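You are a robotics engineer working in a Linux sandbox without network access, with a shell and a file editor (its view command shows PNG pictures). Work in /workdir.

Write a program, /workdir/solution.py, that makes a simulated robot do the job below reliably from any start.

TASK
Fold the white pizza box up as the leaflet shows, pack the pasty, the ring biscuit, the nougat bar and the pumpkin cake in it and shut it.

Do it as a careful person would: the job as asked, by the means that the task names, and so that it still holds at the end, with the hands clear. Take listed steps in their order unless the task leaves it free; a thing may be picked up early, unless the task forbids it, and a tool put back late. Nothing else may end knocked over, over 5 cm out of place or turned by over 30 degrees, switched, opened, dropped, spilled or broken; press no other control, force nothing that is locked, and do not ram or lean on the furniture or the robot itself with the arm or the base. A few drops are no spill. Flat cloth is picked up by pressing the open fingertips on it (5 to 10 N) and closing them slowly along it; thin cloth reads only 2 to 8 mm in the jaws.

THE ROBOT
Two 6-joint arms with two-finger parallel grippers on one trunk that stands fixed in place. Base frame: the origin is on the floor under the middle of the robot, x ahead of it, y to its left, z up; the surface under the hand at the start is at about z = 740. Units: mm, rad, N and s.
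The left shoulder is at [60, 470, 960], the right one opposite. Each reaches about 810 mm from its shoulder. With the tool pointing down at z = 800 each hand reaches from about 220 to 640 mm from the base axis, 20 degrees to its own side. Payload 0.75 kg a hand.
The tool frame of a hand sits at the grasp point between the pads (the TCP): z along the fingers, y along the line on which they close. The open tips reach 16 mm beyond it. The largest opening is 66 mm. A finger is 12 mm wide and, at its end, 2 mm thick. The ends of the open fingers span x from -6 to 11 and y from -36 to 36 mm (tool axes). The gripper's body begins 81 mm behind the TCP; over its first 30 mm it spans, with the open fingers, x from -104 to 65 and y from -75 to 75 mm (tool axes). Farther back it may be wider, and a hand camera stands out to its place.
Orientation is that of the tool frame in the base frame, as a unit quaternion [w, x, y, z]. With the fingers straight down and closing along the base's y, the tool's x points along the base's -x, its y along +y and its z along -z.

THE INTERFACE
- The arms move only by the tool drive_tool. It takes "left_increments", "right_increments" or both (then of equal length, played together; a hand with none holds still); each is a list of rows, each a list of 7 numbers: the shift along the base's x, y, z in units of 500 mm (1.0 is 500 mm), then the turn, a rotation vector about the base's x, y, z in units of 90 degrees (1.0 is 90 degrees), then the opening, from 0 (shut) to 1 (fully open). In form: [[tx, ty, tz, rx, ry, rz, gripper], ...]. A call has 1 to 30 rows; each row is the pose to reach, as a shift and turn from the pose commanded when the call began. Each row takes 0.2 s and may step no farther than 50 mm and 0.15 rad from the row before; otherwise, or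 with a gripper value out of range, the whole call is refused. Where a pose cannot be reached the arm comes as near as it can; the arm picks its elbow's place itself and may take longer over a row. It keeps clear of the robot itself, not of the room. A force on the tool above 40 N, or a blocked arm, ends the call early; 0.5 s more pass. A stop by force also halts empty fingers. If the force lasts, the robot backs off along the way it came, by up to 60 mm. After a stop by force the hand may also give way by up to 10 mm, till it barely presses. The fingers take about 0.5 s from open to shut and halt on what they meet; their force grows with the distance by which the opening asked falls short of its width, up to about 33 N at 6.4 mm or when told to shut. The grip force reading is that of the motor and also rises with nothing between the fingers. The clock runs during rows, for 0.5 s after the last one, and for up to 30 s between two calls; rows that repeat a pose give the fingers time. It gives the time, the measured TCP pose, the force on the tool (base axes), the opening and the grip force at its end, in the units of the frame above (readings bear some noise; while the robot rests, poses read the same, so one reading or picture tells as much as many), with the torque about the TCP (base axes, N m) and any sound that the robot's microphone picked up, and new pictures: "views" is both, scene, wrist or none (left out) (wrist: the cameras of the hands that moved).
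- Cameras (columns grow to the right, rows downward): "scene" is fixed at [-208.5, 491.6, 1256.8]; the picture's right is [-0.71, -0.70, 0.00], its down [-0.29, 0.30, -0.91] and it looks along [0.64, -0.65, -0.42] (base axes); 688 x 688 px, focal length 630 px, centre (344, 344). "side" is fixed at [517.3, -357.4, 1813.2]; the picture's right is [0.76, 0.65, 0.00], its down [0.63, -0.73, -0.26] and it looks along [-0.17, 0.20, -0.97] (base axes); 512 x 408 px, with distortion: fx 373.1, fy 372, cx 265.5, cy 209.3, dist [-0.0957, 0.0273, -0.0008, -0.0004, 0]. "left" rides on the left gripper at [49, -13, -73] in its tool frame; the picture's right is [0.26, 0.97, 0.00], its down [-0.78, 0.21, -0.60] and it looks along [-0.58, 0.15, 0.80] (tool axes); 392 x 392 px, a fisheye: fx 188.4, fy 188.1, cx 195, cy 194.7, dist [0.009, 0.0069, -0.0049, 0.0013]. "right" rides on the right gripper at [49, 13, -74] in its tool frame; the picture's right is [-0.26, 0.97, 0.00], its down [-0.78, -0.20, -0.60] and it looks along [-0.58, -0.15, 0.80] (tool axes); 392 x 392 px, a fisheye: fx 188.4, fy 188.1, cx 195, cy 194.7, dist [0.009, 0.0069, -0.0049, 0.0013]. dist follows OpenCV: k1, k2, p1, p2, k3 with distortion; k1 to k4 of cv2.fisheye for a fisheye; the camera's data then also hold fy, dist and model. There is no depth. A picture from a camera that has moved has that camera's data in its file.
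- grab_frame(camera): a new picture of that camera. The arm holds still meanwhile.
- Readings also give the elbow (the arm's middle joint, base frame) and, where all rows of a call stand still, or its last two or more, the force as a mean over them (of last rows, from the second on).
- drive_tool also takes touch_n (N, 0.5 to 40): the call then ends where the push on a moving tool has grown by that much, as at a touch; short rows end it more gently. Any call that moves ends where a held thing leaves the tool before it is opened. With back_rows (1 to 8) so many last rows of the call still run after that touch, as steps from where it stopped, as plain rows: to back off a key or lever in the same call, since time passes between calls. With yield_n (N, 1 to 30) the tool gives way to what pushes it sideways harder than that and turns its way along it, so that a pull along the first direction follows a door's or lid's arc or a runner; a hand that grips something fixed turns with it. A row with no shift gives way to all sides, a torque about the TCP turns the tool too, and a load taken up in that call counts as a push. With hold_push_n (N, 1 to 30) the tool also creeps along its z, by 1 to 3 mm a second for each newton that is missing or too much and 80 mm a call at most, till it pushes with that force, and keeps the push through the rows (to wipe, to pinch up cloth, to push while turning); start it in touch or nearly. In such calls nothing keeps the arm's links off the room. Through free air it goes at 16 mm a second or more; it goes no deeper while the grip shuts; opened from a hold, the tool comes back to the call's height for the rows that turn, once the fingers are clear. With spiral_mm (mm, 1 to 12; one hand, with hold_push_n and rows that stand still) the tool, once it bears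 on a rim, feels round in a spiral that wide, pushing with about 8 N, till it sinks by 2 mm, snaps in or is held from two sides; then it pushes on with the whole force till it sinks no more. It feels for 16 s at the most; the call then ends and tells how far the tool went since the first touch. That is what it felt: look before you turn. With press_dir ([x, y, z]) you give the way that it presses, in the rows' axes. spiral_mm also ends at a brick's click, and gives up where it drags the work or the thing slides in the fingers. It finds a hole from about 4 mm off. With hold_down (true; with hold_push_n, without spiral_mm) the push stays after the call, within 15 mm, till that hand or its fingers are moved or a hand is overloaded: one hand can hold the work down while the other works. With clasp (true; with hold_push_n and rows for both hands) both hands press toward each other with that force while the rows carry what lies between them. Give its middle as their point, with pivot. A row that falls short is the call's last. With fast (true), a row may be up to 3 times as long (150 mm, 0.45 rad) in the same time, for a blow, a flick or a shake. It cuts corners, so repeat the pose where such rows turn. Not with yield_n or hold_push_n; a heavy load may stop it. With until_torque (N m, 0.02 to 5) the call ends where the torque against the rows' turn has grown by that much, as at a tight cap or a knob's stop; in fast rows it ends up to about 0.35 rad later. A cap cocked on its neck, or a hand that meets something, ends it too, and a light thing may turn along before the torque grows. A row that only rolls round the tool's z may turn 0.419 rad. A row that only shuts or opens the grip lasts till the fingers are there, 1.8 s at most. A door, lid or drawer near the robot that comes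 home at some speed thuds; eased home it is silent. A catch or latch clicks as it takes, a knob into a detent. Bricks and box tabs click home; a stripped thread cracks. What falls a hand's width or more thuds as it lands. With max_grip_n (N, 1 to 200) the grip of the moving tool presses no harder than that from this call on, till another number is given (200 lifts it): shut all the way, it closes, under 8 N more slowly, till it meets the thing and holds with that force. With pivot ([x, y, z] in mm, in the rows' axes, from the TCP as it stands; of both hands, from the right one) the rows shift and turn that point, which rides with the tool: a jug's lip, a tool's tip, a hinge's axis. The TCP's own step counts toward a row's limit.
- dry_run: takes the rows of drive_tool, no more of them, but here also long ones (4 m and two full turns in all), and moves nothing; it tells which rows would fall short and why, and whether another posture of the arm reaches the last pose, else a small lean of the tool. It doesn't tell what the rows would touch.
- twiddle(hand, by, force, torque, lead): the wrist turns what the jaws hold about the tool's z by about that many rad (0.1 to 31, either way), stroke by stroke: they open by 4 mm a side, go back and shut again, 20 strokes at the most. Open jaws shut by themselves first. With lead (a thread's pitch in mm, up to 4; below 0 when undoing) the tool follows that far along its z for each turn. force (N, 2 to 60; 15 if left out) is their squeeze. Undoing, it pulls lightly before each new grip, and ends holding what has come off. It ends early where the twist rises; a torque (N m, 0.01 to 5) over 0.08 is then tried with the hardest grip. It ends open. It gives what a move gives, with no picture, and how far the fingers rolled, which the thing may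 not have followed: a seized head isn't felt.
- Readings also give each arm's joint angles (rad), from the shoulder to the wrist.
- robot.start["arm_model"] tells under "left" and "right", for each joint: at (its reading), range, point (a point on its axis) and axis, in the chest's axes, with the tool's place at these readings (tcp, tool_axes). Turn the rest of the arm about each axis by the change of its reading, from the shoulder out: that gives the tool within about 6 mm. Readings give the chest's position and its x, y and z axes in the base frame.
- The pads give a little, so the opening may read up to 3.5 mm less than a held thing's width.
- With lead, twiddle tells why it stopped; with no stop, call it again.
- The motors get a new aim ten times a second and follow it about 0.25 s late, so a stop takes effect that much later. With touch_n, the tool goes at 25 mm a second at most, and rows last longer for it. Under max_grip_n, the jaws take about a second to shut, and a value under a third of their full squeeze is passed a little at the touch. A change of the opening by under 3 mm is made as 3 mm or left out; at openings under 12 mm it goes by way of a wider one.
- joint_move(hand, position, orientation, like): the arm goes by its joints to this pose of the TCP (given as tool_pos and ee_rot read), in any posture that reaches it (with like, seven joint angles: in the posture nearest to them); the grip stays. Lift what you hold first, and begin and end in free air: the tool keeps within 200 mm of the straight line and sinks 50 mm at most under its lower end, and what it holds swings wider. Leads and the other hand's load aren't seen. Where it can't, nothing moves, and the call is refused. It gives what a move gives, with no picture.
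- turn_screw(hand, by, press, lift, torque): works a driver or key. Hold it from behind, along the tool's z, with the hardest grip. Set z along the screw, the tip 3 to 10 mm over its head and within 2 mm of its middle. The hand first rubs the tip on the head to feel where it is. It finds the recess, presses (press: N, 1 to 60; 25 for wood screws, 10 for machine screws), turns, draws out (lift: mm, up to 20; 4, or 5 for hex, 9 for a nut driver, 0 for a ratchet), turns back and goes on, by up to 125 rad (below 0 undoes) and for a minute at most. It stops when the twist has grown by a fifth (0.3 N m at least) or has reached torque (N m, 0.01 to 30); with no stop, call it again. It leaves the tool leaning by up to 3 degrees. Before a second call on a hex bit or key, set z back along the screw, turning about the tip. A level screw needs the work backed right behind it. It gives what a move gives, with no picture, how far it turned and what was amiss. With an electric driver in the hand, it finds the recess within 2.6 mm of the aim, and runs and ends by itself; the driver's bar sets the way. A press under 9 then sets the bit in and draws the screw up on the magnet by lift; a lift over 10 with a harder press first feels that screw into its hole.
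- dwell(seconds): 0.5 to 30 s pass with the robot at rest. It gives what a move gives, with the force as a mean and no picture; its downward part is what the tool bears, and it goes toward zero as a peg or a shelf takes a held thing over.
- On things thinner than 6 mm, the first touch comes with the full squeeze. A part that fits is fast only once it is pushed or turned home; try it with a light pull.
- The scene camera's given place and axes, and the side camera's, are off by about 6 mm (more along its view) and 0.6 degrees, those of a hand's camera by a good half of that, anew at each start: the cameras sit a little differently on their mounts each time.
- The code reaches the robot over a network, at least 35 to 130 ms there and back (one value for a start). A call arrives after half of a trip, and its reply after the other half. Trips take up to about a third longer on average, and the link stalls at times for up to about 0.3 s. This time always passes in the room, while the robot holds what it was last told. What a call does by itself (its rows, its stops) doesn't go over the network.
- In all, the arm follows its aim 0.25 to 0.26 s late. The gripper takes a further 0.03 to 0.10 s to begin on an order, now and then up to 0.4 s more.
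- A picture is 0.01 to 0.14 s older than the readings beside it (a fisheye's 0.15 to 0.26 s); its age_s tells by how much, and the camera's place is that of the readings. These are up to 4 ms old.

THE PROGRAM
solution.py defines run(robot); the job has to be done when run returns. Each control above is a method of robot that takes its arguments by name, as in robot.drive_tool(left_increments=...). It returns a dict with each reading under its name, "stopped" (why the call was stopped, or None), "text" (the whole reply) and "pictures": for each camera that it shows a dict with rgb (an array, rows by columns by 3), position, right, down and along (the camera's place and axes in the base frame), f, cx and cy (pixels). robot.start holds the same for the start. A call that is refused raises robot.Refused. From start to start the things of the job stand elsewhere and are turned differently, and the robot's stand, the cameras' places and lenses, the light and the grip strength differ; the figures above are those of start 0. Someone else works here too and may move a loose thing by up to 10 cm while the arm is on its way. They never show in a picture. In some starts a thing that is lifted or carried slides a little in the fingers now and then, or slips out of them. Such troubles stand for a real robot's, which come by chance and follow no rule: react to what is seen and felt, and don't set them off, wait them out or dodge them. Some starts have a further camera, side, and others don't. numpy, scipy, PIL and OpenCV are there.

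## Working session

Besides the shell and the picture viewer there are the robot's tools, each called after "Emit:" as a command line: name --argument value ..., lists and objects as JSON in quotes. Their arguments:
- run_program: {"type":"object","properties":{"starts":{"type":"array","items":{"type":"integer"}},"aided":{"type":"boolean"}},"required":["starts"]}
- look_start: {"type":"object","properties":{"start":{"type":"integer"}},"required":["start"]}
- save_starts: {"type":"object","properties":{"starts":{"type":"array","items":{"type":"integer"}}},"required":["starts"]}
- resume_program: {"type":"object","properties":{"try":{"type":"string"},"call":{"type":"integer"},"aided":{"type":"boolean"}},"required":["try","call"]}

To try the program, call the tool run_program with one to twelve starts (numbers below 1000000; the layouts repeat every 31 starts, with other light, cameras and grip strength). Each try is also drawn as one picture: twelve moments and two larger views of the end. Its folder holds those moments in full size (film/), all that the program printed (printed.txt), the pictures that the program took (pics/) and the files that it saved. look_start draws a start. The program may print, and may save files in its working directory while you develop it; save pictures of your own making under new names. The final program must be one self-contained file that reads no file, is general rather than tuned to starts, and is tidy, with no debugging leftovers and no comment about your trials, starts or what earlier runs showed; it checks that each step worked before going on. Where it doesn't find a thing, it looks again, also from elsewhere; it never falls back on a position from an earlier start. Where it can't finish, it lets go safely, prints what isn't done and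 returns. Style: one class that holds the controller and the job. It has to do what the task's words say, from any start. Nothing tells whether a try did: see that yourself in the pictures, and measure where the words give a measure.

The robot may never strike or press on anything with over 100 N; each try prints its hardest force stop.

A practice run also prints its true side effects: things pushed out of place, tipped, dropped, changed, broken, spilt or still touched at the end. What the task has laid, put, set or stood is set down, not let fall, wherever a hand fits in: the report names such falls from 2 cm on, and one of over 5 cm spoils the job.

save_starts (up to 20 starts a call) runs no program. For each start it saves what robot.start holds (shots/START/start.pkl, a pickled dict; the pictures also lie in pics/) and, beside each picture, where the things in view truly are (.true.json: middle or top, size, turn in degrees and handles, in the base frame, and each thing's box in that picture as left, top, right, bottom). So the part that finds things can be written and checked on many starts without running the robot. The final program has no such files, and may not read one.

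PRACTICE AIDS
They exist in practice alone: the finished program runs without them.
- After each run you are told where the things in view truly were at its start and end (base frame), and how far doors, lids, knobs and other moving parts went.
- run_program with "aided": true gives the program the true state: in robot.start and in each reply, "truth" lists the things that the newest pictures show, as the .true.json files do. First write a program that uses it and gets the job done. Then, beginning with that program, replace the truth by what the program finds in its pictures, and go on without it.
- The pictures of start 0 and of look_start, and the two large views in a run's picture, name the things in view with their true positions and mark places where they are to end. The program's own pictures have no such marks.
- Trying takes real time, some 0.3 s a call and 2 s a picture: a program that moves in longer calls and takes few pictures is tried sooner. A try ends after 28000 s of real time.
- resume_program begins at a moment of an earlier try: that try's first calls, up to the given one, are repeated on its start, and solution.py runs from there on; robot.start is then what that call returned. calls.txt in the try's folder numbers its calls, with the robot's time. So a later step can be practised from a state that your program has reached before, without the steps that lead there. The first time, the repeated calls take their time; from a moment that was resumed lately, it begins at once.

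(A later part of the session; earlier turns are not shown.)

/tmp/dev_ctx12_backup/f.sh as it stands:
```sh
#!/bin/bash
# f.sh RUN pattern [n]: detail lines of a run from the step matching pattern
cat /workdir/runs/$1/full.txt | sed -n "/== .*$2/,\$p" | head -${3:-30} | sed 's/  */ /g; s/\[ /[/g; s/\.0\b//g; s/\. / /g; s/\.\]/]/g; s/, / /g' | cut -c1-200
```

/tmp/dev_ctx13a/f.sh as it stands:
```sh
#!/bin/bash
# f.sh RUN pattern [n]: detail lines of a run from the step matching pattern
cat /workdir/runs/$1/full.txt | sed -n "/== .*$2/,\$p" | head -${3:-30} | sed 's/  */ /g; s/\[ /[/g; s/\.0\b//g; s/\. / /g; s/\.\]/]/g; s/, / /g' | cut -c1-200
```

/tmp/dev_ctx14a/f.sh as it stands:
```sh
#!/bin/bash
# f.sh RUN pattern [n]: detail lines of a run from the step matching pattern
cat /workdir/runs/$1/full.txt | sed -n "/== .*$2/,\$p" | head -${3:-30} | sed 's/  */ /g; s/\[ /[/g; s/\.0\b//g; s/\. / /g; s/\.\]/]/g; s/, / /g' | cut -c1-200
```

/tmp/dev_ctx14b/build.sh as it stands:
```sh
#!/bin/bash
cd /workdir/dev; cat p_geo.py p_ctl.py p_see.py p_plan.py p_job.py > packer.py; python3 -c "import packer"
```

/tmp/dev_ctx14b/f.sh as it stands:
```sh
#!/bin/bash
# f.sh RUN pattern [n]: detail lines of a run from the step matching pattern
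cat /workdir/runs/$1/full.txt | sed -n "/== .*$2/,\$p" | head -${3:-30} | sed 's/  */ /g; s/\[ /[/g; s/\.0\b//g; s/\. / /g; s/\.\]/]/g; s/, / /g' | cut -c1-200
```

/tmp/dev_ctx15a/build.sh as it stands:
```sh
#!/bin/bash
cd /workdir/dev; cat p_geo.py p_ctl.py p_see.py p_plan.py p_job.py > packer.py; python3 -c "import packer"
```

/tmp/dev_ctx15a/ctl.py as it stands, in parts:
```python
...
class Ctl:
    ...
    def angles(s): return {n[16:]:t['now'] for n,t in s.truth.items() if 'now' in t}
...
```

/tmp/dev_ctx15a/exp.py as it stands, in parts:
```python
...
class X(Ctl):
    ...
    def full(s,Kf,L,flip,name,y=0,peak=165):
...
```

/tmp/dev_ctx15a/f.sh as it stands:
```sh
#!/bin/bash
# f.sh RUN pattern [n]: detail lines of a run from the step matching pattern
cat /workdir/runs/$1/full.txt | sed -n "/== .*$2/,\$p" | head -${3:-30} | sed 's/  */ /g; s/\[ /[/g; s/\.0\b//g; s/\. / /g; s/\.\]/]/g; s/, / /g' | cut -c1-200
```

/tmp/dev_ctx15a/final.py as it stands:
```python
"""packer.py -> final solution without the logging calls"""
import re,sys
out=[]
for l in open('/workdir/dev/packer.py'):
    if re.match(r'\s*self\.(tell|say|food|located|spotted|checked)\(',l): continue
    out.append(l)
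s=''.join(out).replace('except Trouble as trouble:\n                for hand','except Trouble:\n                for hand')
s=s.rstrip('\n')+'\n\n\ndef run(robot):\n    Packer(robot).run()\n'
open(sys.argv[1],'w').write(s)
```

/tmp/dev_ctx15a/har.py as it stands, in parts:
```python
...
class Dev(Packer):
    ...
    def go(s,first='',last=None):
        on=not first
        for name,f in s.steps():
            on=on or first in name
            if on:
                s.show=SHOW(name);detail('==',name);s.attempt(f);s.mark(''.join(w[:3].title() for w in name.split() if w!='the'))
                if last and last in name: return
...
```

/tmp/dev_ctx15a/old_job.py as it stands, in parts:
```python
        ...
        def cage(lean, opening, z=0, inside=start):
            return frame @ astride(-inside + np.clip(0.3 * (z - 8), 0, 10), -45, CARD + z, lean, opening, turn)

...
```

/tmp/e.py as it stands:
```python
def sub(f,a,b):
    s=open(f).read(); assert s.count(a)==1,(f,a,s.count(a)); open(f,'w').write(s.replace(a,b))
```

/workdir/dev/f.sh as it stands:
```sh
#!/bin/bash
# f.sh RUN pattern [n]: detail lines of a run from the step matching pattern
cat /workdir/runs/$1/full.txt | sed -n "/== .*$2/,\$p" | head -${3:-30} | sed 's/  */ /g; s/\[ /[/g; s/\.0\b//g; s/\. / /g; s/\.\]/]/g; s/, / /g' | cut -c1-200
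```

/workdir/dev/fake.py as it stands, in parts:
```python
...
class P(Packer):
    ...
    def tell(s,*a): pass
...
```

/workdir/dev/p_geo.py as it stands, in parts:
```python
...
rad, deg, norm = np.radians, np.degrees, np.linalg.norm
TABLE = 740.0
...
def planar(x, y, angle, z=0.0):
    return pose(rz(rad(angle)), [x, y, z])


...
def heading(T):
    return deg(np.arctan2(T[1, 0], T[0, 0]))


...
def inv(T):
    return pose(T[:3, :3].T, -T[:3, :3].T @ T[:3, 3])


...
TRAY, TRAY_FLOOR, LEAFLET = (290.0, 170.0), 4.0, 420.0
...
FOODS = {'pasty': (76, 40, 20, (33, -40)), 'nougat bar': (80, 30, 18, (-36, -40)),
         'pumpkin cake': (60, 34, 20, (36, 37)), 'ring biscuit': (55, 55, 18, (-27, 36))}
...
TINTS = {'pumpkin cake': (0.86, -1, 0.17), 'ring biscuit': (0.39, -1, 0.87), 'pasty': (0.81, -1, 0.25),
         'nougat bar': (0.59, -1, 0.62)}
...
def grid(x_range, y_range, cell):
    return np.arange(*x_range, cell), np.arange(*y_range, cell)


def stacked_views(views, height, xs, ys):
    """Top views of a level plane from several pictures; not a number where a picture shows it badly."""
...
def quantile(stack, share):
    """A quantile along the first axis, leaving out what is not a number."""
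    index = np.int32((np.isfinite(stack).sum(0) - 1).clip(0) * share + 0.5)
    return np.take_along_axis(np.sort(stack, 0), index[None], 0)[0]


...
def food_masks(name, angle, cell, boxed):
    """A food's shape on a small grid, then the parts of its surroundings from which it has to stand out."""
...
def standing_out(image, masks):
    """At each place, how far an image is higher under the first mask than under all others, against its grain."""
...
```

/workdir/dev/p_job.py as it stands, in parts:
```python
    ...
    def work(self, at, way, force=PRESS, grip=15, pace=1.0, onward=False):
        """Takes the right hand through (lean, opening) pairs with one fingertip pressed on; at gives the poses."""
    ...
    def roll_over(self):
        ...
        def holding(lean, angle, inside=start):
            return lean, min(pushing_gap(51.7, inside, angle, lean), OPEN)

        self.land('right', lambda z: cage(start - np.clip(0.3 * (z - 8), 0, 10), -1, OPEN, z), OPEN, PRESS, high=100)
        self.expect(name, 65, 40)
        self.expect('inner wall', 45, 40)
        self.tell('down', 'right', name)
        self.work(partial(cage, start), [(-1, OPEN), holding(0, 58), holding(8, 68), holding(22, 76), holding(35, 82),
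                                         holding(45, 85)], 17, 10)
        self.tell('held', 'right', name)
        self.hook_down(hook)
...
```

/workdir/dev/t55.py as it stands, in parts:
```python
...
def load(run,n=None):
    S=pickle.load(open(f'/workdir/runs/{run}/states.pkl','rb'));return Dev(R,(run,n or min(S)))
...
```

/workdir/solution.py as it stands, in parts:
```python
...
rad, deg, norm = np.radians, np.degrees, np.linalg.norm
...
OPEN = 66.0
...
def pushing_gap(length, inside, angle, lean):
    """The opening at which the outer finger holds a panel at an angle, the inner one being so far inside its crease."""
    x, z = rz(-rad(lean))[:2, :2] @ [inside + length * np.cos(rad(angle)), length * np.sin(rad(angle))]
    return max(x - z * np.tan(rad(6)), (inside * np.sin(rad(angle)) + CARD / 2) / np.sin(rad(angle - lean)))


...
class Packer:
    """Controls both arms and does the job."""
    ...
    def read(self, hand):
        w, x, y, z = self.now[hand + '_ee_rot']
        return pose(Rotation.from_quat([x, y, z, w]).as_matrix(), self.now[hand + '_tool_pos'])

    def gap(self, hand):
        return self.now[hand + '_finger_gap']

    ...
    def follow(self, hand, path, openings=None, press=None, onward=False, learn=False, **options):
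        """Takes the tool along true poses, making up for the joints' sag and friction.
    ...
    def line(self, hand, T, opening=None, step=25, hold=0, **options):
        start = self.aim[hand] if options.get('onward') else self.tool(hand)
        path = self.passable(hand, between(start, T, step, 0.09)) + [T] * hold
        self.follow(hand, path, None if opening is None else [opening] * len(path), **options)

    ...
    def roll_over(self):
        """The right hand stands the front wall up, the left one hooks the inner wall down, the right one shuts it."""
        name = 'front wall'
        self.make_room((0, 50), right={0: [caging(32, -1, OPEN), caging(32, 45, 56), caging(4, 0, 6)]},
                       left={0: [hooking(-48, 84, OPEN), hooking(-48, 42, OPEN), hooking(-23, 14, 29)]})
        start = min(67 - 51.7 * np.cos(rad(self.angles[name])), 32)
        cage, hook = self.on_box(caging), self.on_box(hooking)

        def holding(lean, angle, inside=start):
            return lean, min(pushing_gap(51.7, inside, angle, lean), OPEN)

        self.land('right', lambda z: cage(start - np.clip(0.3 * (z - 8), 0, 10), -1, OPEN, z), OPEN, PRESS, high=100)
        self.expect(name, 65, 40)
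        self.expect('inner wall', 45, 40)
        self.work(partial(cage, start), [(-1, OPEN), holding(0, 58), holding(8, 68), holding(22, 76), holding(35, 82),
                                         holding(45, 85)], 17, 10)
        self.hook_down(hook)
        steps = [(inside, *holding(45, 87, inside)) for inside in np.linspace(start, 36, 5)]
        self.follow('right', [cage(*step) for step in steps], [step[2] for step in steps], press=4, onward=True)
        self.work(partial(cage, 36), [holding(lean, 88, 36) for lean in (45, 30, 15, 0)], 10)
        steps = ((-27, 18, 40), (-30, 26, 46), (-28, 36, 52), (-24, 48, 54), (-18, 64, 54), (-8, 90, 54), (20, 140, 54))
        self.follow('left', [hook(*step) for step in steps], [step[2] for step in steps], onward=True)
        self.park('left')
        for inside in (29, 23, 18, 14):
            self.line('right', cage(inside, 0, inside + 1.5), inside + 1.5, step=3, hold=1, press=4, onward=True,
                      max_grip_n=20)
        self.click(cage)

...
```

View /tmp/m.png

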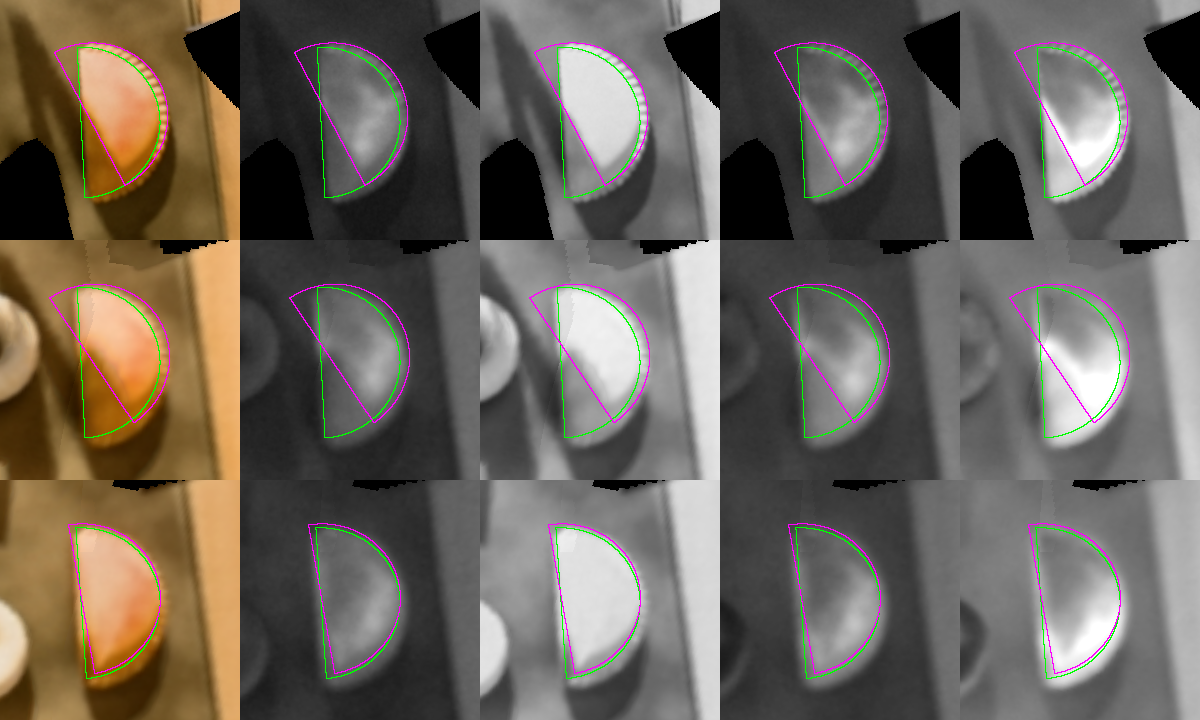

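```bash
cd /workdir/dev; cat > t60.py <<'E'
import os
os.environ['OMP_NUM_THREADS']=os.environ['OPENBLAS_NUM_THREADS']='1'
from har import *
import sys
cv2.setNumThreads(1)
D=[o for o in pickle.load(open('/tmp/foodset.pkl','rb')) if o['reach'] in(28,150) and norm(o['truth'][o['name']][:2,3]-o['box'][:2,3])>100]
D=[dict(run=o['run'],n=o['n'],name=o['name'],reach=o['reach'],T=o['truth'][o['name']],views=o['views']) for o in D]
import re as _re
for run in('112_start1028','108_start1020'):
    L=pickle.load(open(f'/workdir/runs/{run}/log.pkl','rb'))
    for l in open(f'/workdir/runs/{run}/full.txt'):
        m=_re.match(r'spot (\d+) (\w+) (28|150) ',l)
        if m:
            n=int(m[1]);name=[k for k in FOODS if k.startswith(m[2])][0];g=[e for e in L if e['n']<=n and e['name']=='left'][-(1 if m[3]=='28' else 3):]
            t=g[-1]['truth'][name];D.append(dict(run=run,n=n,name=name,reach=int(m[3]),T=planar(*t['centre'][:2],t['yaw'],TABLE),views=[(e['p'],e['cam']) for e in g]))
def chans(stack,name):
    t=quantile(stack@TINTS[name],.5);R=quantile(stack[...,0],.5);e=t-np.nanmedian(t)
    return {'t':t,'R':.6*R,'c1':np.minimum(np.maximum(3*e,1.2*(R-190)),60),'c2':np.minimum(np.maximum(3*e,2*(R-215)),45),'c3':np.minimum(3*e,45)+.3*R,'s':t+.2*R}
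VAR={'cur':('t','R'),'t':('t',),'c1':('c1',),'c2':('c2',),'c3':('c3',),'s':('s',),'c3R':('c3','R')}
def one(i):
    o=D[i];name,V,T=o['name'],o['views'],o['T'];length,width,height,_=FOODS[name]
    every=np.arange(0,{'ring biscuit':1,'pasty':360}.get(name,180),10)
    def stage(middle,reach,cell,turns,keys):
        xs,ys=grid(*(middle[:2,None]+np.array([-1,1])*(reach+56)),cell)
        C=chans(stacked_views(V,TABLE+TRAY_FLOOR+height/2,xs,ys),name);points=np.dstack(np.meshgrid(xs,ys));allowed=norm(points-middle[:2],axis=2)<=reach
        M=[food_masks(name,turn,cell,False) for turn in turns]
        return points,{k:np.array([standing_out(C[k],m) for m in M])*allowed for k in keys}
    P,S=stage(T[:3,3]+[4,-3,0],28,3.,every,['t']);b=np.unravel_index(np.argmax(S['t']),S['t'].shape)
    P,S=stage(P[b[1:]],16,2.,every,['t','R','c1','c2','c3','s']);r={}
    for k,keys in VAR.items():
        s=np.max([S[q] for q in keys],0);b=np.unravel_index(np.argmax(s),s.shape);d=inv(T)@planar(*P[b[1:]],every[b[0]],TABLE)
        r[k]=(s[b],norm(d[:2,3]),abs((heading(d)+90)%180-90)*(length>width))
    return r
if __name__=='__main__':
    from multiprocessing import Pool
    R=Pool(2).map(one,range(len(D)),4);pickle.dump((R,[(o['run'],o['n'],o['name'],o['reach']) for o in D]),open('/tmp/R60.pkl','wb'))
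    for name in FOODS:
        I=[i for i,o in enumerate(D) if o['name']==name];print(name,len(I))
        for k in VAR:
            A=np.array([R[i][k] for i in I]);print('  ',k,'s',np.percentile(A[:,0],[0,10,50]),'d',np.percentile(A[:,1],[50,90,100]),'a',np.percentile(A[:,2],[50,90,100]),'bad',[(D[i]['run'][9:],D[i]['n'],D[i]['reach']) for i,a in zip(I,A) if a[1]>10 or a[2]>16][:6],((A[:,1]>10)|(A[:,2]>16)).sum())
E
time python t60.py 2>&1 | grep -v Warn | cut -c1-230
```

```text
  t=quantile(stack@TINTS[name],.5);R=quantile(stack[...,0],.5);e=t-np.nanmedian(t)
pasty 97
   cur s [0.  1.4 1.9] d [  3.6   8.1 220. ] a [ 3.6  8.9 63.6] bad [('366', 853, 28), ('1020', 990, 28), ('1028', 817, 150), ('1028', 893, 28), ('1020', 844, 150)] 5
   t s [0.  1.  1.6] d [  3.2   9.8 220. ] a [ 4.  46.4 63.6] bad [('313', 880, 150), ('361', 794, 28), ('366', 853, 28), ('1020', 833, 150), ('1020', 908, 28), ('1020', 910, 28)] 18
   c1 s [0.  1.6 1.9] d [  3.    6.7 220. ] a [ 3.6  8.5 63.6] bad [('347', 848, 150), ('366', 853, 28), ('399', 781, 150), ('1020', 990, 28), ('1020', 816, 150)] 5
   c2 s [0.  1.3 1.6] d [  3.    6.3 220. ] a [ 3.8 11.6 63.6] bad [('310', 834, 150), ('313', 880, 150), ('347', 848, 150), ('366', 853, 28), ('399', 781, 150), ('1020', 931, 150)] 9
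   c3 s [0.  1.3 1.9] d [  3.2   8.1 220. ] a [ 4.  21.  63.6] bad [('366', 853, 28), ('1020', 833, 150), ('1020', 908, 28), ('1020', 910, 28), ('1020', 931, 150), ('1020', 965, 28)] 15
   s s [0.  1.2 1.9] d [  3.2   7.1 220. ] a [ 3.9 16.4 63.6] bad [('361', 794, 28), ('366', 853, 28), ('1020', 833, 150), ('1020', 908, 28), ('1020', 910, 28), ('1020', 931, 150)] 17
   c3R s [0.  1.5 2. ] d [  3.6   6.7 220. ] a [ 3.6  8.9 63.6] bad [('366', 853, 28), ('1020', 990, 28), ('1028', 817, 150), ('1020', 844, 150)] 4
nougat bar 78
   cur s [0.8 1.5 2. ] d [2.  4.5 9.2] a [2.6 4.4 5.2] bad [] 0
   t s [0.7 1.1 1.5] d [2.  3.5 9.2] a [2.6 4.4 5.2] bad [] 0
   c1 s [0.6 1.4 2. ] d [2.  4.2 7.6] a [2.6 4.4 5.2] bad [] 0
   c2 s [0.6 1.2 1.7] d [2.2 4.2 7.6] a [2.6 4.4 5.5] bad [] 0
   c3 s [0.9 1.4 1.9] d [ 2.2  4.6 11. ] a [2.6 4.4 5.2] bad [('361', 1012, 28), ('361', 1030, 28)] 2
   s s [0.8 1.5 2. ] d [2.  4.2 9.1] a [2.6 4.4 5.2] bad [] 0
   c3R s [0.9 1.4 2. ] d [ 2.2  4.5 11. ] a [2.6 4.4 5.2] bad [('361', 1012, 28), ('361', 1030, 28)] 2
pumpkin cake 93
   cur s [1.3 1.6 2.3] d [2.  5.  8.5] a [2.4 5.  7.1] bad [] 0
   t s [1.2 1.5 2.3] d [2.2 4.5 8.1] a [2.4 5.  5.8] bad [] 0
   c1 s [0.8 1.  1.5] d [ 2.2  7.1 15. ] a [ 3.   7.  87.1] bad [('357', 1147, 150), ('357', 1168, 150), ('379', 755, 150), ('1020', 844, 150)] 4
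   c2 s [0.8 1.  1.3] d [ 2.2  8.1 15. ] a [ 3.  10.1 87.1] bad [('353', 803, 150), ('357', 1147, 150), ('357', 1168, 150), ('357', 1189, 150), ('379', 755, 150), ('1020', 844, 150)] 6
   c3 s [1.  1.2 1.7] d [ 2.2  6.3 11.2] a [ 2.7  5.8 11. ] bad [('1020', 844, 150)] 1
   s s [1.3 1.6 2.4] d [2.2 4.9 8.1] a [2.4 5.  5.8] bad [] 0
   c3R s [1.1 1.5 1.9] d [2.8 6.1 9. ] a [2.4 5.  9.1] bad [] 0
ring biscuit 71
   cur s [1.8 2.2 3. ] d [1.4 3.2 6.3] a [0. 0. 0.] bad [] 0
   t s [1.2 1.9 2.3] d [1.4 3.2 6.7] a [0. 0. 0.] bad [] 0
   c1 s [1.5 2.3 3.2] d [1.4 3.2 6.7] a [0. 0. 0.] bad [] 0
   c2 s [1.2 2.1 2.9] d [1.4 3.2 6.7] a [0. 0. 0.] bad [] 0
   c3 s [1.7 2.4 3.4] d [1.  3.2 6.3] a [0. 0. 0.] bad [] 0
   s s [1.9 2.2 2.8] d [1.  3.2 6.7] a [0. 0. 0.] bad [] 0
   c3R s [2.  2.4 3.4] d [1.  3.2 6.3] a [0. 0. 0.] bad [] 0
real	2m9.636s
user	4m13.254s
sys	0m0.467s
```

```bash
cd /workdir; cat > dev/probe_wall.txt <<'E'
import sys; sys.path.insert(0,'/workdir/dev')
from har import *
import inspect,textwrap
src=textwrap.dedent(inspect.getsource(Packer.roll_over)).replace("start = min(67 - 51.7 * np.cos(rad(self.angles[name])), 32)","start = 25")
exec(src,packer.__dict__); Packer.roll_over=packer.roll_over
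Dev.attempt=lambda s,f:f()
@main
def run(robot):
    c=Dev(robot,('108_start1028',447)); c.go('rolling','rolling')
E
cp dev/probe_wall.txt solution.py
```

```text
(no output)
```

Emit:
resume_program --try "108_start1028" --call 447 --aided true

```text
start 1028: the program ran to its end; ended at 1276 s after 65 calls; force stops 0; side effects: none; picture: runs/113_start1028/film.png
truly, at the start (base frame, mm): white pizza box middle [442.0, -278.0, 741.0], turned 165.0 degrees; pasty middle [562.0, 67.0, 754.0], turned -94.0 degrees; white pizza box inside top [442.0, -279.0, 742.0], turned 165.0 degrees; ring biscuit middle [488.0, 89.0, 753.0], turned -98.0 degrees; nougat bar middle [418.0, 81.0, 753.0], turned -101.0 degrees; pumpkin cake middle [362.0, 98.0, 754.0], turned -96.0 degrees; white pizza box right front ear middle [361.0, -130.0, 741.0], turned to -0.0 degrees (shut 90.0, open 0.0); white pizza box right side middle [329.0, -248.0, 741.0], turned to 0.0 degrees (shut 90.0, open 0.0); baking sheet middle [464.0, 80.0, 744.0], turned -98.0 degrees; white pizza box front wall middle [473.0, -161.0, 741.0], turned to -0.0 degrees (shut 90.0, open 0.0); white pizza box wall top middle [480.0, -134.0, 741.0], turned to -0.0 degrees (shut 90.0, open 0.0); white pizza box inner wall middle [487.0, -107.0, 741.0], turned to 0.0 degrees (shut 90.0, open 0.0); white pizza box right back ear middle [299.0, -365.0, 741.0], turned to 0.0 degrees (shut 90.0, open 0.0); white pizza box left front ear middle [586.0, -190.0, 741.0], turned to -0.0 degrees (shut 90.0, open 0.0); white pizza box back wall middle [411.0, -395.0, 741.0], turned to -0.0 degrees (shut 90.0, open 0.0); white pizza box left side middle [555.0, -308.0, 741.0], turned to 0.0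 degrees (shut 90.0, open 0.0)
truly, at the end (base frame, mm): white pizza box middle [403.0, -202.0, 741.0], turned 179.0 degrees; pasty middle [562.0, 67.0, 754.0], turned -94.0 degrees; white pizza box inside top [403.0, -204.0, 743.0], turned 179.0 degrees; ring biscuit middle [488.0, 89.0, 753.0], turned -98.0 degrees; nougat bar middle [418.0, 81.0, 753.0], turned -101.0 degrees; pumpkin cake middle [362.0, 98.0, 754.0], turned -96.0 degrees; white pizza box wall top middle [404.0, -109.0, 792.0], turned to 85.2 degrees (shut 90.0, open 0.0); white pizza box left front ear middle [466.0, -110.0, 767.0], turned to 89.6 degrees (shut 90.0, open 0.0); white pizza box inner wall middle [404.0, -112.0, 767.0], turned to 94.0 degrees (shut 90.0, open 0.0); white pizza box front wall middle [404.0, -106.0, 767.0], turned to 89.5 degrees (shut 90.0, open 0.0); white pizza box right front ear middle [341.0, -108.0, 767.0], turned to 89.6 degrees (shut 90.0, open 0.0); white pizza box left side middle [494.0, -203.0, 767.0], turned to 88.9 degrees (shut 90.0, open 0.0); white pizza box right side middle [311.0, -201.0, 767.0], turned to 88.9 degrees (shut 90.0, open 0.0); white pizza box left back ear middle [465.0, -297.0, 767.0], turned to 87.0 degrees (shut 90.0, open 0.0); baking sheet middle [464.0, 80.0, 744.0], turned -98.0 degrees; white pizza box right back ear middle [337.0, -297.0, 767.0], turned to 83.4 degrees (shut 90.0, open 0.0)
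truly, parts that move: white pizza box right front ear turns from 90 (shut) to 0 (open) degrees: -0 at the start, -0 to 98.5 on the way, 89.6 at the end; white pizza box right side turns from 90 (shut) to 0 (open) degrees: 0 at the start, 0 to 91.6 on the way, 88.9 at the end; white pizza box front wall turns from 90 (shut) to 0 (open) degrees: -0 at the start, -0 to 89.8 on the way, 89.5 at the end; white pizza box wall top turns from 90 (shut) to 0 (open) degrees: -0 at the start, -0 to 99 on the way, 85.2 at the end; white pizza box inner wall turns from 90 (shut) to 0 (open) degrees: 0 at the start, -1.2 to 108.3 on the way, 94 at the end; white pizza box right back ear turns from 90 (shut) to 0 (open) degrees: 0 at the start, 0 to 83.5 on the way, 83.4 at the end; white pizza box left front ear turns from 90 (shut) to 0 (open) degrees: -0 at the start, -0 to 97.1 on the way, 89.6 at the end; white pizza box back wall turns from 90 (shut) to 0 (open) degrees: -0 at the start, -3.5 to 0.1 on the way, -3.5 at the end
```

```bash
cd /workdir; cp dev/solution_v3.txt solution.py; cat > dev/w.sh <<'E'
d=$(ls -d /workdir/runs/* | tail -1); tail -3 $d/out.txt; sh /workdir/dev/f.sh $(basename $d) "rolling the inner" ${1:-45} | grep -E "^(held|-23|-25|-30|back|upright|a 14|r 0)" | sed 's/Ls.*Rf[0-9]* //'
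E
sh dev/w.sh
```

```text
move [ 415. -312.] -11 [ 400. -196.] -0 right side
TEXT 509 heard: click, click
# RolInnWalOve 512 t1276 Ls89 Rs89 Lf90 Rf90 F90 A85 B94
held [-26.2 -44.4 3.3] [11.9 -44.4 41.7] g 54.1 0.1 F [3 1 19] F87 A70 B-1 box [399.3 -199.5] -1
-30 19 1 [-32.3 49.3 21.8] [1 44.2 2.9] g 38.6 8.4 F [4 -11 -1] F88 A98 B42 box [398.7 -199.5] -1
-25 16 2 [-29.7 49.4 20.8] [0.6 45.1 3.3] g 35.2 19.7 F [4 -11 0] F88 A97 B47 box [397.7 -198.5] -2
-23 15 3 [-29 49.4 20.8] [0.7 45.2 3.5] g 34.6 17.3 F [7 -15 -0] F88 A97 B48 box [397.1 -197.9] -2
back 36 33.9 [-26 -44.3 3.4] [17.1 -45.1 47.2] g 61.4 0.1 F [5 12 -3] F89 A98 B47 box [393.5 -199.5] -2
back 40 27.7 [-26.6 -44.2 6.4] [18.1 -43.7 52 ] g 63.8 0.2 F [2 6 -2] F89 A99 B61 box [393.5 -203.1] -2
upright [-26.8 -44.4 2.1] [14.1 -41.7 2.4] g 41 0 F [-7 0 16] F89 A99 B58 box [388.8 -201.2] -5
a 14 [-21.4 -44.1 2.2] [2.2 -42.5 2 ] g 23.7 19.3 F [-7 -9 12] F89 A95 B67 box [395.1 -195.2] -5
r 0 [-5.9 -42.7 2.3] [1.5 -42.6 2.3] g 7.4 16.6 F [-0 1 -0] F90 A72 B108 box [400.1 -206 ] -2
r 0 [-6.6 -43.1 2.3] [0.9 -43.1 2.3] g 7.5 12 F [7 4 3] F90 A80 B100 box [402.8 -201 ] -1
```

```bash
cd /workdir; sed 's/start = 25/start = 22/' dev/probe_wall.txt > solution.py
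```

```text
(no output)
```

Emit:
resume_program --try "108_start1028" --call 447 --aided true

```text
start 1028: the program ran to its end; ended at 1302 s after 78 calls; force stops 0; side effects: bake box roll is still touched; bake box inner is still touched; picture: runs/114_start1028/film.png
truly, at the start (base frame, mm): white pizza box middle [442.0, -278.0, 741.0], turned 165.0 degrees; pasty middle [562.0, 67.0, 754.0], turned -94.0 degrees; white pizza box inside top [442.0, -279.0, 742.0], turned 165.0 degrees; ring biscuit middle [488.0, 89.0, 753.0], turned -98.0 degrees; nougat bar middle [418.0, 81.0, 753.0], turned -101.0 degrees; pumpkin cake middle [362.0, 98.0, 754.0], turned -96.0 degrees; white pizza box right front ear middle [361.0, -130.0, 741.0], turned to -0.0 degrees (shut 90.0, open 0.0); white pizza box right side middle [329.0, -248.0, 741.0], turned to 0.0 degrees (shut 90.0, open 0.0); baking sheet middle [464.0, 80.0, 744.0], turned -98.0 degrees; white pizza box front wall middle [473.0, -161.0, 741.0], turned to -0.0 degrees (shut 90.0, open 0.0); white pizza box wall top middle [480.0, -134.0, 741.0], turned to -0.0 degrees (shut 90.0, open 0.0); white pizza box inner wall middle [487.0, -107.0, 741.0], turned to 0.0 degrees (shut 90.0, open 0.0); white pizza box right back ear middle [299.0, -365.0, 741.0], turned to 0.0 degrees (shut 90.0, open 0.0); white pizza box left front ear middle [586.0, -190.0, 741.0], turned to -0.0 degrees (shut 90.0, open 0.0); white pizza box back wall middle [411.0, -395.0, 741.0], turned to -0.0 degrees (shut 90.0, open 0.0); white pizza box left side middle [555.0, -308.0, 741.0], turned to 0.0 degrees (shut 90.0, open 0.0)
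truly, at the end (base frame, mm): white pizza box middle [400.0, -205.0, 796.0], turned 179.0 degrees; pasty middle [562.0, 67.0, 754.0], turned -94.0 degrees; white pizza box inside top [400.0, -207.0, 797.0], turned 179.0 degrees; ring biscuit middle [488.0, 89.0, 753.0], turned -98.0 degrees; nougat bar middle [418.0, 81.0, 753.0], turned -101.0 degrees; pumpkin cake middle [362.0, 98.0, 754.0], turned -96.0 degrees; white pizza box left front ear middle [466.0, -119.0, 841.0], turned to 87.2 degrees (shut 90.0, open 0.0); white pizza box front wall middle [402.0, -97.0, 835.0], turned to 45.4 degrees (shut 90.0, open 0.0); white pizza box wall top middle [402.0, -83.0, 859.0], turned to 22.6 degrees (shut 90.0, open 0.0); white pizza box inner wall middle [402.0, -106.0, 869.0], turned to 84.4 degrees (shut 90.0, open 0.0); white pizza box right front ear middle [337.0, -118.0, 841.0], turned to 89.2 degrees (shut 90.0, open 0.0); white pizza box left side middle [494.0, -211.0, 821.0], turned to 84.7 degrees (shut 90.0, open 0.0); white pizza box right side middle [307.0, -209.0, 822.0], turned to 85.0 degrees (shut 90.0, open 0.0); white pizza box left back ear middle [465.0, -304.0, 805.0], turned to 87.0 degrees (shut 90.0, open 0.0); baking sheet middle [464.0, 80.0, 744.0], turned -98.0 degrees; white pizza box right back ear middle [333.0, -304.0, 805.0], turned to 83.4 degrees (shut 90.0, open 0.0)
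truly, parts that move: white pizza box right front ear turns from 90 (shut) to 0 (open) degrees: -0 at the start, -0 to 94.8 on the way, 89.2 at the end; white pizza box right side turns from 90 (shut) to 0 (open) degrees: 0 at the start, 0 to 91.2 on the way, 85 at the end; white pizza box front wall turns from 90 (shut) to 0 (open) degrees: -0 at the start, -0 to 90.6 on the way, 45.4 at the end; white pizza box wall top turns from 90 (shut) to 0 (open) degrees: -0 at the start, -0 to 100.4 on the way, 22.6 at the end; white pizza box inner wall turns from 90 (shut) to 0 (open) degrees: 0 at the start, -1.2 to 139.8 on the way, 84.4 at the end; white pizza box right back ear turns from 90 (shut) to 0 (open) degrees: 0 at the start, 0 to 83.5 on the way, 83.4 at the end; white pizza box left front ear turns from 90 (shut) to 0 (open) degrees: -0 at the start, -0 to 93.9 on the way, 87.2 at the end; white pizza box back wall turns from 90 (shut) to 0 (open) degrees: -0 at the start, -3.2 to 2.2 on the way, -3.2 at the end
```

```bash
cd /workdir; sh dev/w.sh; cd dev; python final.py /workdir/solution.py; python lint.py /workdir/solution.py; diff solution_v3.txt ../solution.py; (time EDGE=205 timeout 500 python fake.py 0 4 28 11) 2>&1 | tail -12 | cut -c1-200
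```

```text
poor 0.62
move [ 415. -312.] -11 [ 400. -196.] -0 right side
TROUBLE 525 the tabs of the inner wall did not click ['<lambda>', 'lock_front']
held [-22.9 -43.6 3.1] [14.1 -43.5 40.5] g 52.6 0.1 F [1 -4 21] F86 A70 B-1 box [399.7 -197.9] -1
-30 19 6 [-38.2 46.6 28.4] [0.6 41.4 5.4] g 45.4 18.2 F [5 -10 3] F88 A98 B30 box [397.5 -195.5] -2
-25 16 9 [-36.2 46.7 28.7] [0.9 41.9 6.4] g 43.5 17 F [4 -10 4] F88 A97 B32 box [396.2 -194.5] -2
-23 15 11 [-35 47 28.7] [0.9 42.8 7.1] g 42.1 18.1 F [7 -16 7] F88 A96 B34 box [395.2 -193.5] -3
back 36 32.6 [-23.6 -43.5 6.2] [19.2 -43.1 50.3] g 61.4 0 F [6 12 -2] F88 A98 B46 box [393.1 -196.5] -3
back 40 31.7 [-23.8 -43.3 6.7] [20.7 -42 52.6] g 64 0 F [6 12 -6] F89 A98 B47 box [391.2 -198.2] -4
upright [-25.4 -44.3 10.4] [15.5 -42.5 11.4] g 41 0 F [-7 -2 18] F89 A16 B132 box [388.3 -197.6] -6
a 14 [-25.3 -44.4 9.2] [10.2 -44.5 9.2] g 35.5 17.4 F [-8 -8 12] F89 A12 B135 box [400.2 -196.8] -1
r 0 [-24.9 -44.1 8.6] [9.7 -44.3 9.2] g 34.6 30.2 F [7 8 3] F90 A7 B140 box [399.2 -198.5] -2
r 0 [-25.1 -44.1 8.7] [9.1 -44.2 8.8] g 34.2 29.1 F [4 3 4] F90 A7 B140 box [400.2 -203.3] -1
r 0 [-32.9 -44.5 5.5] [2.9 -44.6 5.7] g 35.8 31.9 F [2 2 0] F86 A1 B131 box [400.3 -199.7] 0
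r 0 [-33.8 -44.4 5.3] [2.8 -44.5 5.5] g 36.6 33.1 F [-5 -6 4] F88 A1 B129 box [398.7 -197.1] -1
r 0 [-14.2 -44.2 2.9] [26.4 -44.1 2.8] g 40.6 33 F [2 2 1] F55 A25 B88 box [399.2 -222.8] 0
r 0 [-11.7 -44.3 2.3] [28.8 -44.3 2.3] g 40.5 32.8 F [5 6 1] F53 A26 B89 box [397.6 -222.3] -1
r 0 [-11.8 -44 2.3] [28 -44 2.4] g 39.8 33.1 F [3 2 0] F53 A27 B85 box [397.8 -225.3] -1
r 0 [-10.6 -44.9 2 ] [29.1 -45.2 2 ] g 39.7 32.2 F [4 5 0] F52 A27 B85 box [397.8 -222.5] 0
unused const _
unused method __init__
long []
754c754
<     """The middle of the tray, which is greyer than the table, with x along it at one of these angles; or None."""
---
>     """The middle of the tray, which is duller than the table, with x along it at one of these angles; or None."""
756c756
<     field = edge_field(stacked_views(views, TABLE + 7, xs, ys) @ [-1, 1, 0], 4)
---
>     field = edge_field(stacked_views(views, TABLE + 7, xs, ys) @ [-1.15, 0.7, 0.3], 4.5)
1616,1618c1616,1622
<         steps = [(inside, *holding(45, 87, inside)) for inside in np.linspace(start, 36, 5)]
<         self.follow('right', [cage(*step) for step in steps], [step[2] for step in steps], press=4, onward=True)
<         self.work(partial(cage, 36), [holding(lean, 88, 36) for lean in (45, 30, 15, 0)], 10)
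---
>         for here, back, z in ((start, 36, 0), (36, 40, 2), (40, 44, 2)):
>             steps = [(inside, *holding(45, 87, inside), z) for inside in np.linspace(here, back, 5)]
>             self.follow('right', [cage(*step) for step in steps], [step[2] for step in steps], press=4 - 2 * z,
>                         onward=True)
>             if self.gap('left') < 32:                     # the inner wall has got past the right fingertip
>                 break
>         self.work(partial(cage, back), [holding(lean, 88, back) for lean in (45, 30, 15, 0)], 10)
1722a1727,1737
>     def still_free(self, spot, above):
>         """Whether a close look from a pose above shows a spot of the tray free; if not, finds the foods anew."""
>         self.travel('left', above, OPEN)
>         views = [self.picture('left')]
>         for name in self.foods:
>             self.spot(name, views, pose(p=spot), 65)
>         if clear_of(self.foods, spot, 18):
>             return True
>         self.find_foods(FOODS.keys() - self.packed)
>         return False
> 
1738c1753,1754
<             if clear_of(self.foods, spot, 24) and self.handy('left', [raised(T, 60), T, end]):
---
>             if (clear_of(self.foods, spot, 24) and self.handy('left', [raised(T, 60), T, end])
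>                     and self.still_free(spot, raised(T, 60))):
4 in4 tray1 pr >410,-244,-10 lo >400,-196,-0 fo >430,-244,25 ra >400,-196,5 br T130 >350,-76,15 pu >400,-196,5 T129 OK 62s
28 in4 tray3 fo >400,-196,5 pr >410,-244,-10 lo >400,-196,-0 fo >400,-256,25 ra >400,-196,5 br >350,-76,15 pa T30 pu >400,-196,5 T32 OK 57s
11 in4 tray4 fo >330,-232,19 fo >400,-292,-5 lo >400,-196,-0 fo >350,-340,15 ra >400,-196,0 br T130 >350,-76,15 pu >400,-208,5 T134 OK 60s

real	1m57.664s
user	2m52.086s
sys	0m3.977s
```

```bash
cd /workdir/dev; cat > /tmp/ed.py <<'E'
exec(open('/tmp/e.py').read())
s=open('p_job.py').read()
a=s.index("        for here, back, z in ((start, 36, 0)");b=s.index("        self.work(partial(cage, back)")
s=s[:a]+'''        back = retreat(start, 36, 0)
        while self.gap('left') > 31 and back < 42:        # the edge of the inner wall is caught on the right finger
            self.line('left', self.aim['left'], self.gap('left') + 5, hold=2, press=1, onward=True)
            back = retreat(back, back + 3, 2)
            self.line('left', self.aim['left'], 29, hold=4, press=2, onward=True, max_grip_n=20)
            self.tell(f'back again {self.gap("left")}', 'left', name)
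'''+s[b:]
s=s.replace('''            return lean, min(pushing_gap(51.7, inside, angle, lean), OPEN)

''','''            return lean, min(pushing_gap(51.7, inside, angle, lean), OPEN)

        def retreat(here, there, z):
            way = [(inside, *holding(45, 87, inside), z) for inside in np.linspace(here, there, 5)]
            self.follow('right', [cage(*step) for step in way], [step[2] for step in way], press=4 - 2 * z, onward=True)
            self.tell(f'back {there} {self.gap("left")}', 'right', name)
            return there

''')
open('p_job.py','w').write(s)
E
python /tmp/ed.py; sh build.sh; cd ..; sed 's/start = 25/start = 22/' dev/probe_wall.txt > solution.py
```

```text
(no output)
```

Emit:
resume_program --try "108_start1028" --call 447 --aided true

```text
start 1028: the program ran to its end; ended at 1282 s after 77 calls; force stops 0; side effects: bake box is still touched; bake box roll is still touched; bake box inner is still touched; picture: runs/115_start1028/film.png
truly, at the start (base frame, mm): white pizza box middle [442.0, -278.0, 741.0], turned 165.0 degrees; pasty middle [562.0, 67.0, 754.0], turned -94.0 degrees; white pizza box inside top [442.0, -279.0, 742.0], turned 165.0 degrees; ring biscuit middle [488.0, 89.0, 753.0], turned -98.0 degrees; nougat bar middle [418.0, 81.0, 753.0], turned -101.0 degrees; pumpkin cake middle [362.0, 98.0, 754.0], turned -96.0 degrees; white pizza box right front ear middle [361.0, -130.0, 741.0], turned to -0.0 degrees (shut 90.0, open 0.0); white pizza box right side middle [329.0, -248.0, 741.0], turned to 0.0 degrees (shut 90.0, open 0.0); baking sheet middle [464.0, 80.0, 744.0], turned -98.0 degrees; white pizza box front wall middle [473.0, -161.0, 741.0], turned to -0.0 degrees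 (shut 90.0, open 0.0); white pizza box wall top middle [480.0, -134.0, 741.0], turned to -0.0 degrees (shut 90.0, open 0.0); white pizza box inner wall middle [487.0, -107.0, 741.0], turned to 0.0 degrees (shut 90.0, open 0.0); white pizza box right back ear middle [299.0, -365.0, 741.0], turned to 0.0 degrees (shut 90.0, open 0.0); white pizza box left front ear middle [586.0, -190.0, 741.0], turned to -0.0 degrees (shut 90.0, open 0.0); white pizza box back wall middle [411.0, -395.0, 741.0], turned to -0.0 degrees (shut 90.0, open 0.0); white pizza box left side middle [555.0, -308.0, 741.0], turned to 0.0 degrees (shut 90.0, open 0.0)
truly, at the end (base frame, mm): white pizza box middle [397.0, -186.0, 858.0], turned 180.0 degrees; pasty middle [562.0, 67.0, 754.0], turned -94.0 degrees; white pizza box inside top [397.0, -187.0, 860.0], turned 180.0 degrees; ring biscuit middle [488.0, 89.0, 753.0], turned -98.0 degrees; nougat bar middle [418.0, 81.0, 753.0], turned -101.0 degrees; pumpkin cake middle [362.0, 98.0, 754.0], turned -96.0 degrees; white pizza box inner wall middle [397.0, -99.0, 839.0], turned to 136.6 degrees (shut 90.0, open 0.0); white pizza box front wall middle [396.0, -93.0, 825.0], turned to 90.0 degrees (shut 90.0, open 0.0); white pizza box wall top middle [397.0, -78.0, 848.0], turned to 15.1 degrees (shut 90.0, open 0.0); white pizza box left side middle [489.0, -173.0, 876.0], turned to 89.3 degrees (shut 90.0, open 0.0); white pizza box right front ear middle [334.0, -95.0, 829.0], turned to 89.6 degrees (shut 90.0, open 0.0); white pizza box right side middle [306.0, -171.0, 882.0], turned to 89.3 degrees (shut 90.0, open 0.0); white pizza box left back ear middle [463.0, -250.0, 930.0], turned to 87.1 degrees (shut 90.0, open 0.0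); baking sheet middle [464.0, 80.0, 744.0], turned -98.0 degrees; white pizza box right back ear middle [335.0, -251.0, 935.0], turned to 83.5 degrees (shut 90.0, open 0.0); white pizza box back wall middle [398.0, -287.0, 925.0], turned to -2.9 degrees (shut 90.0, open 0.0)
truly, parts that move: white pizza box right front ear turns from 90 (shut) to 0 (open) degrees: -0 at the start, -0 to 93.2 on the way, 89.6 at the end; white pizza box right side turns from 90 (shut) to 0 (open) degrees: 0 at the start, 0 to 90.6 on the way, 89.3 at the end; white pizza box front wall turns from 90 (shut) to 0 (open) degrees: -0 at the start, -0 to 90.1 on the way, 90 at the end; white pizza box wall top turns from 90 (shut) to 0 (open) degrees: -0 at the start, -0 to 94.5 on the way, 15.1 at the end; white pizza box inner wall turns from 90 (shut) to 0 (open) degrees: 0 at the start, -1.2 to 136.6 on the way, 136.6 at the end; white pizza box right back ear turns from 90 (shut) to 0 (open) degrees: 0 at the start, 0 to 83.5 on the way, 83.5 at the end; white pizza box left front ear turns from 90 (shut) to 0 (open) degrees: -0 at the start, -0 to 89.7 on the way, 89.6 at the end; white pizza box back wall turns from 90 (shut) to 0 (open) degrees: -0 at the start, -2.9 to -0 on the way, -2.9 at the end
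```

```bash
cd /workdir; sh dev/w.sh; cp dev/solution_v3.txt solution.py
```

```text
move [ 416. -312.] -11 [ 400. -196.] -0 right side
loc 462 [ 0.2  6.5 -0.3] 0.86
TROUBLE 524 the tabs of the inner wall did not click ['<lambda>', 'lock_front']
held [-16.1 -45.4 3.5] [20.7 -45.8 40.2] g 52 0.1 F [1 0 19] F77 A73 B-1 box [398.8 -198.5] 0
-30 19 5 [-46.3 49.3 28.5] [0.8 46.2 2.1] g 54.1 18.1 F [-4 -10 5] F78 A53 B69 box [388.9 -190.4] -6
-25 16 7 [-45.6 49 28.8] [0.5 46 2.1] g 53.3 18.6 F [-2 -17 5] F79 A49 B74 box [387.9 -189.3] -7
-23 15 7 [-44.9 49.1 28.3] [0.6 46.4 2.3] g 52.5 18.2 F [-1 -18 6] F79 A46 B78 box [386.8 -188.1] -7
back 36 43.7 [-16.9 -45.3 6.1] [25.5 -40.9 50.3] g 61.4 0.1 F [8 19 -0] F85 A14 B119 box [385 -189.5] -9
back 39 50.4 [-16.9 -44.3 6.5] [27.5 -39.5 52.7] g 64.3 0.1 F [7 16 -4] F83 A30 B100 box [384.1 -192.9] -10
back again 40 [-35.4 48.8 27.4] [-0.7 48.5 7.6] g 40 16.3 F [-3 -10 2] F86 A16 B121 box [384.2 -191.8] -11
back 42 45.1 [-16.8 -44.1 9.8] [27.3 -34.5 56.1] g 64.6 0.1 F [4 7 -2] F88 A49 B102 box [384.8 -197.9] -13
back again 30.4 [-22.1 44.8 26.5] [4.2 46.4 11.3] g 30.4 3.2 F [-0 -9 1] F88 A47 B108 box [383.8 -197.6] -13
upright [-29.1 -45 13.6] [18.7 -39.2 15.9] g 48.2 12.6 F [-1 1 19] F90 A18 B135 box [386.7 -185.2] -13
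a 14 [-29.8 -45.5 14 ] [16.9 -41.9 14 ] g 46.9 18.2 F [-10 -13 22] F90 A19 B134 box [394.2 -187.6] -8
r 0 [-26.7 -45.3 12.6] [16.8 -44.9 13.8] g 43.5 28.8 F [5 8 8] F90 A18 B135 box [399.5 -197.2] -3
r 0 [-26.9 -45.7 12.6] [16.1 -46 13.1] g 43 26.9 F [2 2 11] F90 A17 B135 box [400.7 -202 ] -1
r 0 [-26.6 -45.5 12.7] [16.4 -45.9 13.6] g 43 31.5 F [-1 -0 5] F90 A21 B131 box [402.3 -204.3] 0
r 0 [-26.2 -45.6 12.7] [16.4 -45.9 13.4] g 42.6 29.8 F [-4 -5 15] F90 A18 B134 box [402 -203] -1
r 0 [-26.6 -45.7 12.5] [16 -46.2 13.2] g 42.6 32 F [2 4 10] F90 A20 B132 box [402.8 -204.8] 0
r 0 [-26.4 -45.9 12.7] [16.2 -46.3 13 ] g 42.6 31.5 F [1 1 12] F90 A18 B134 box [401.4 -203.5] -1
```

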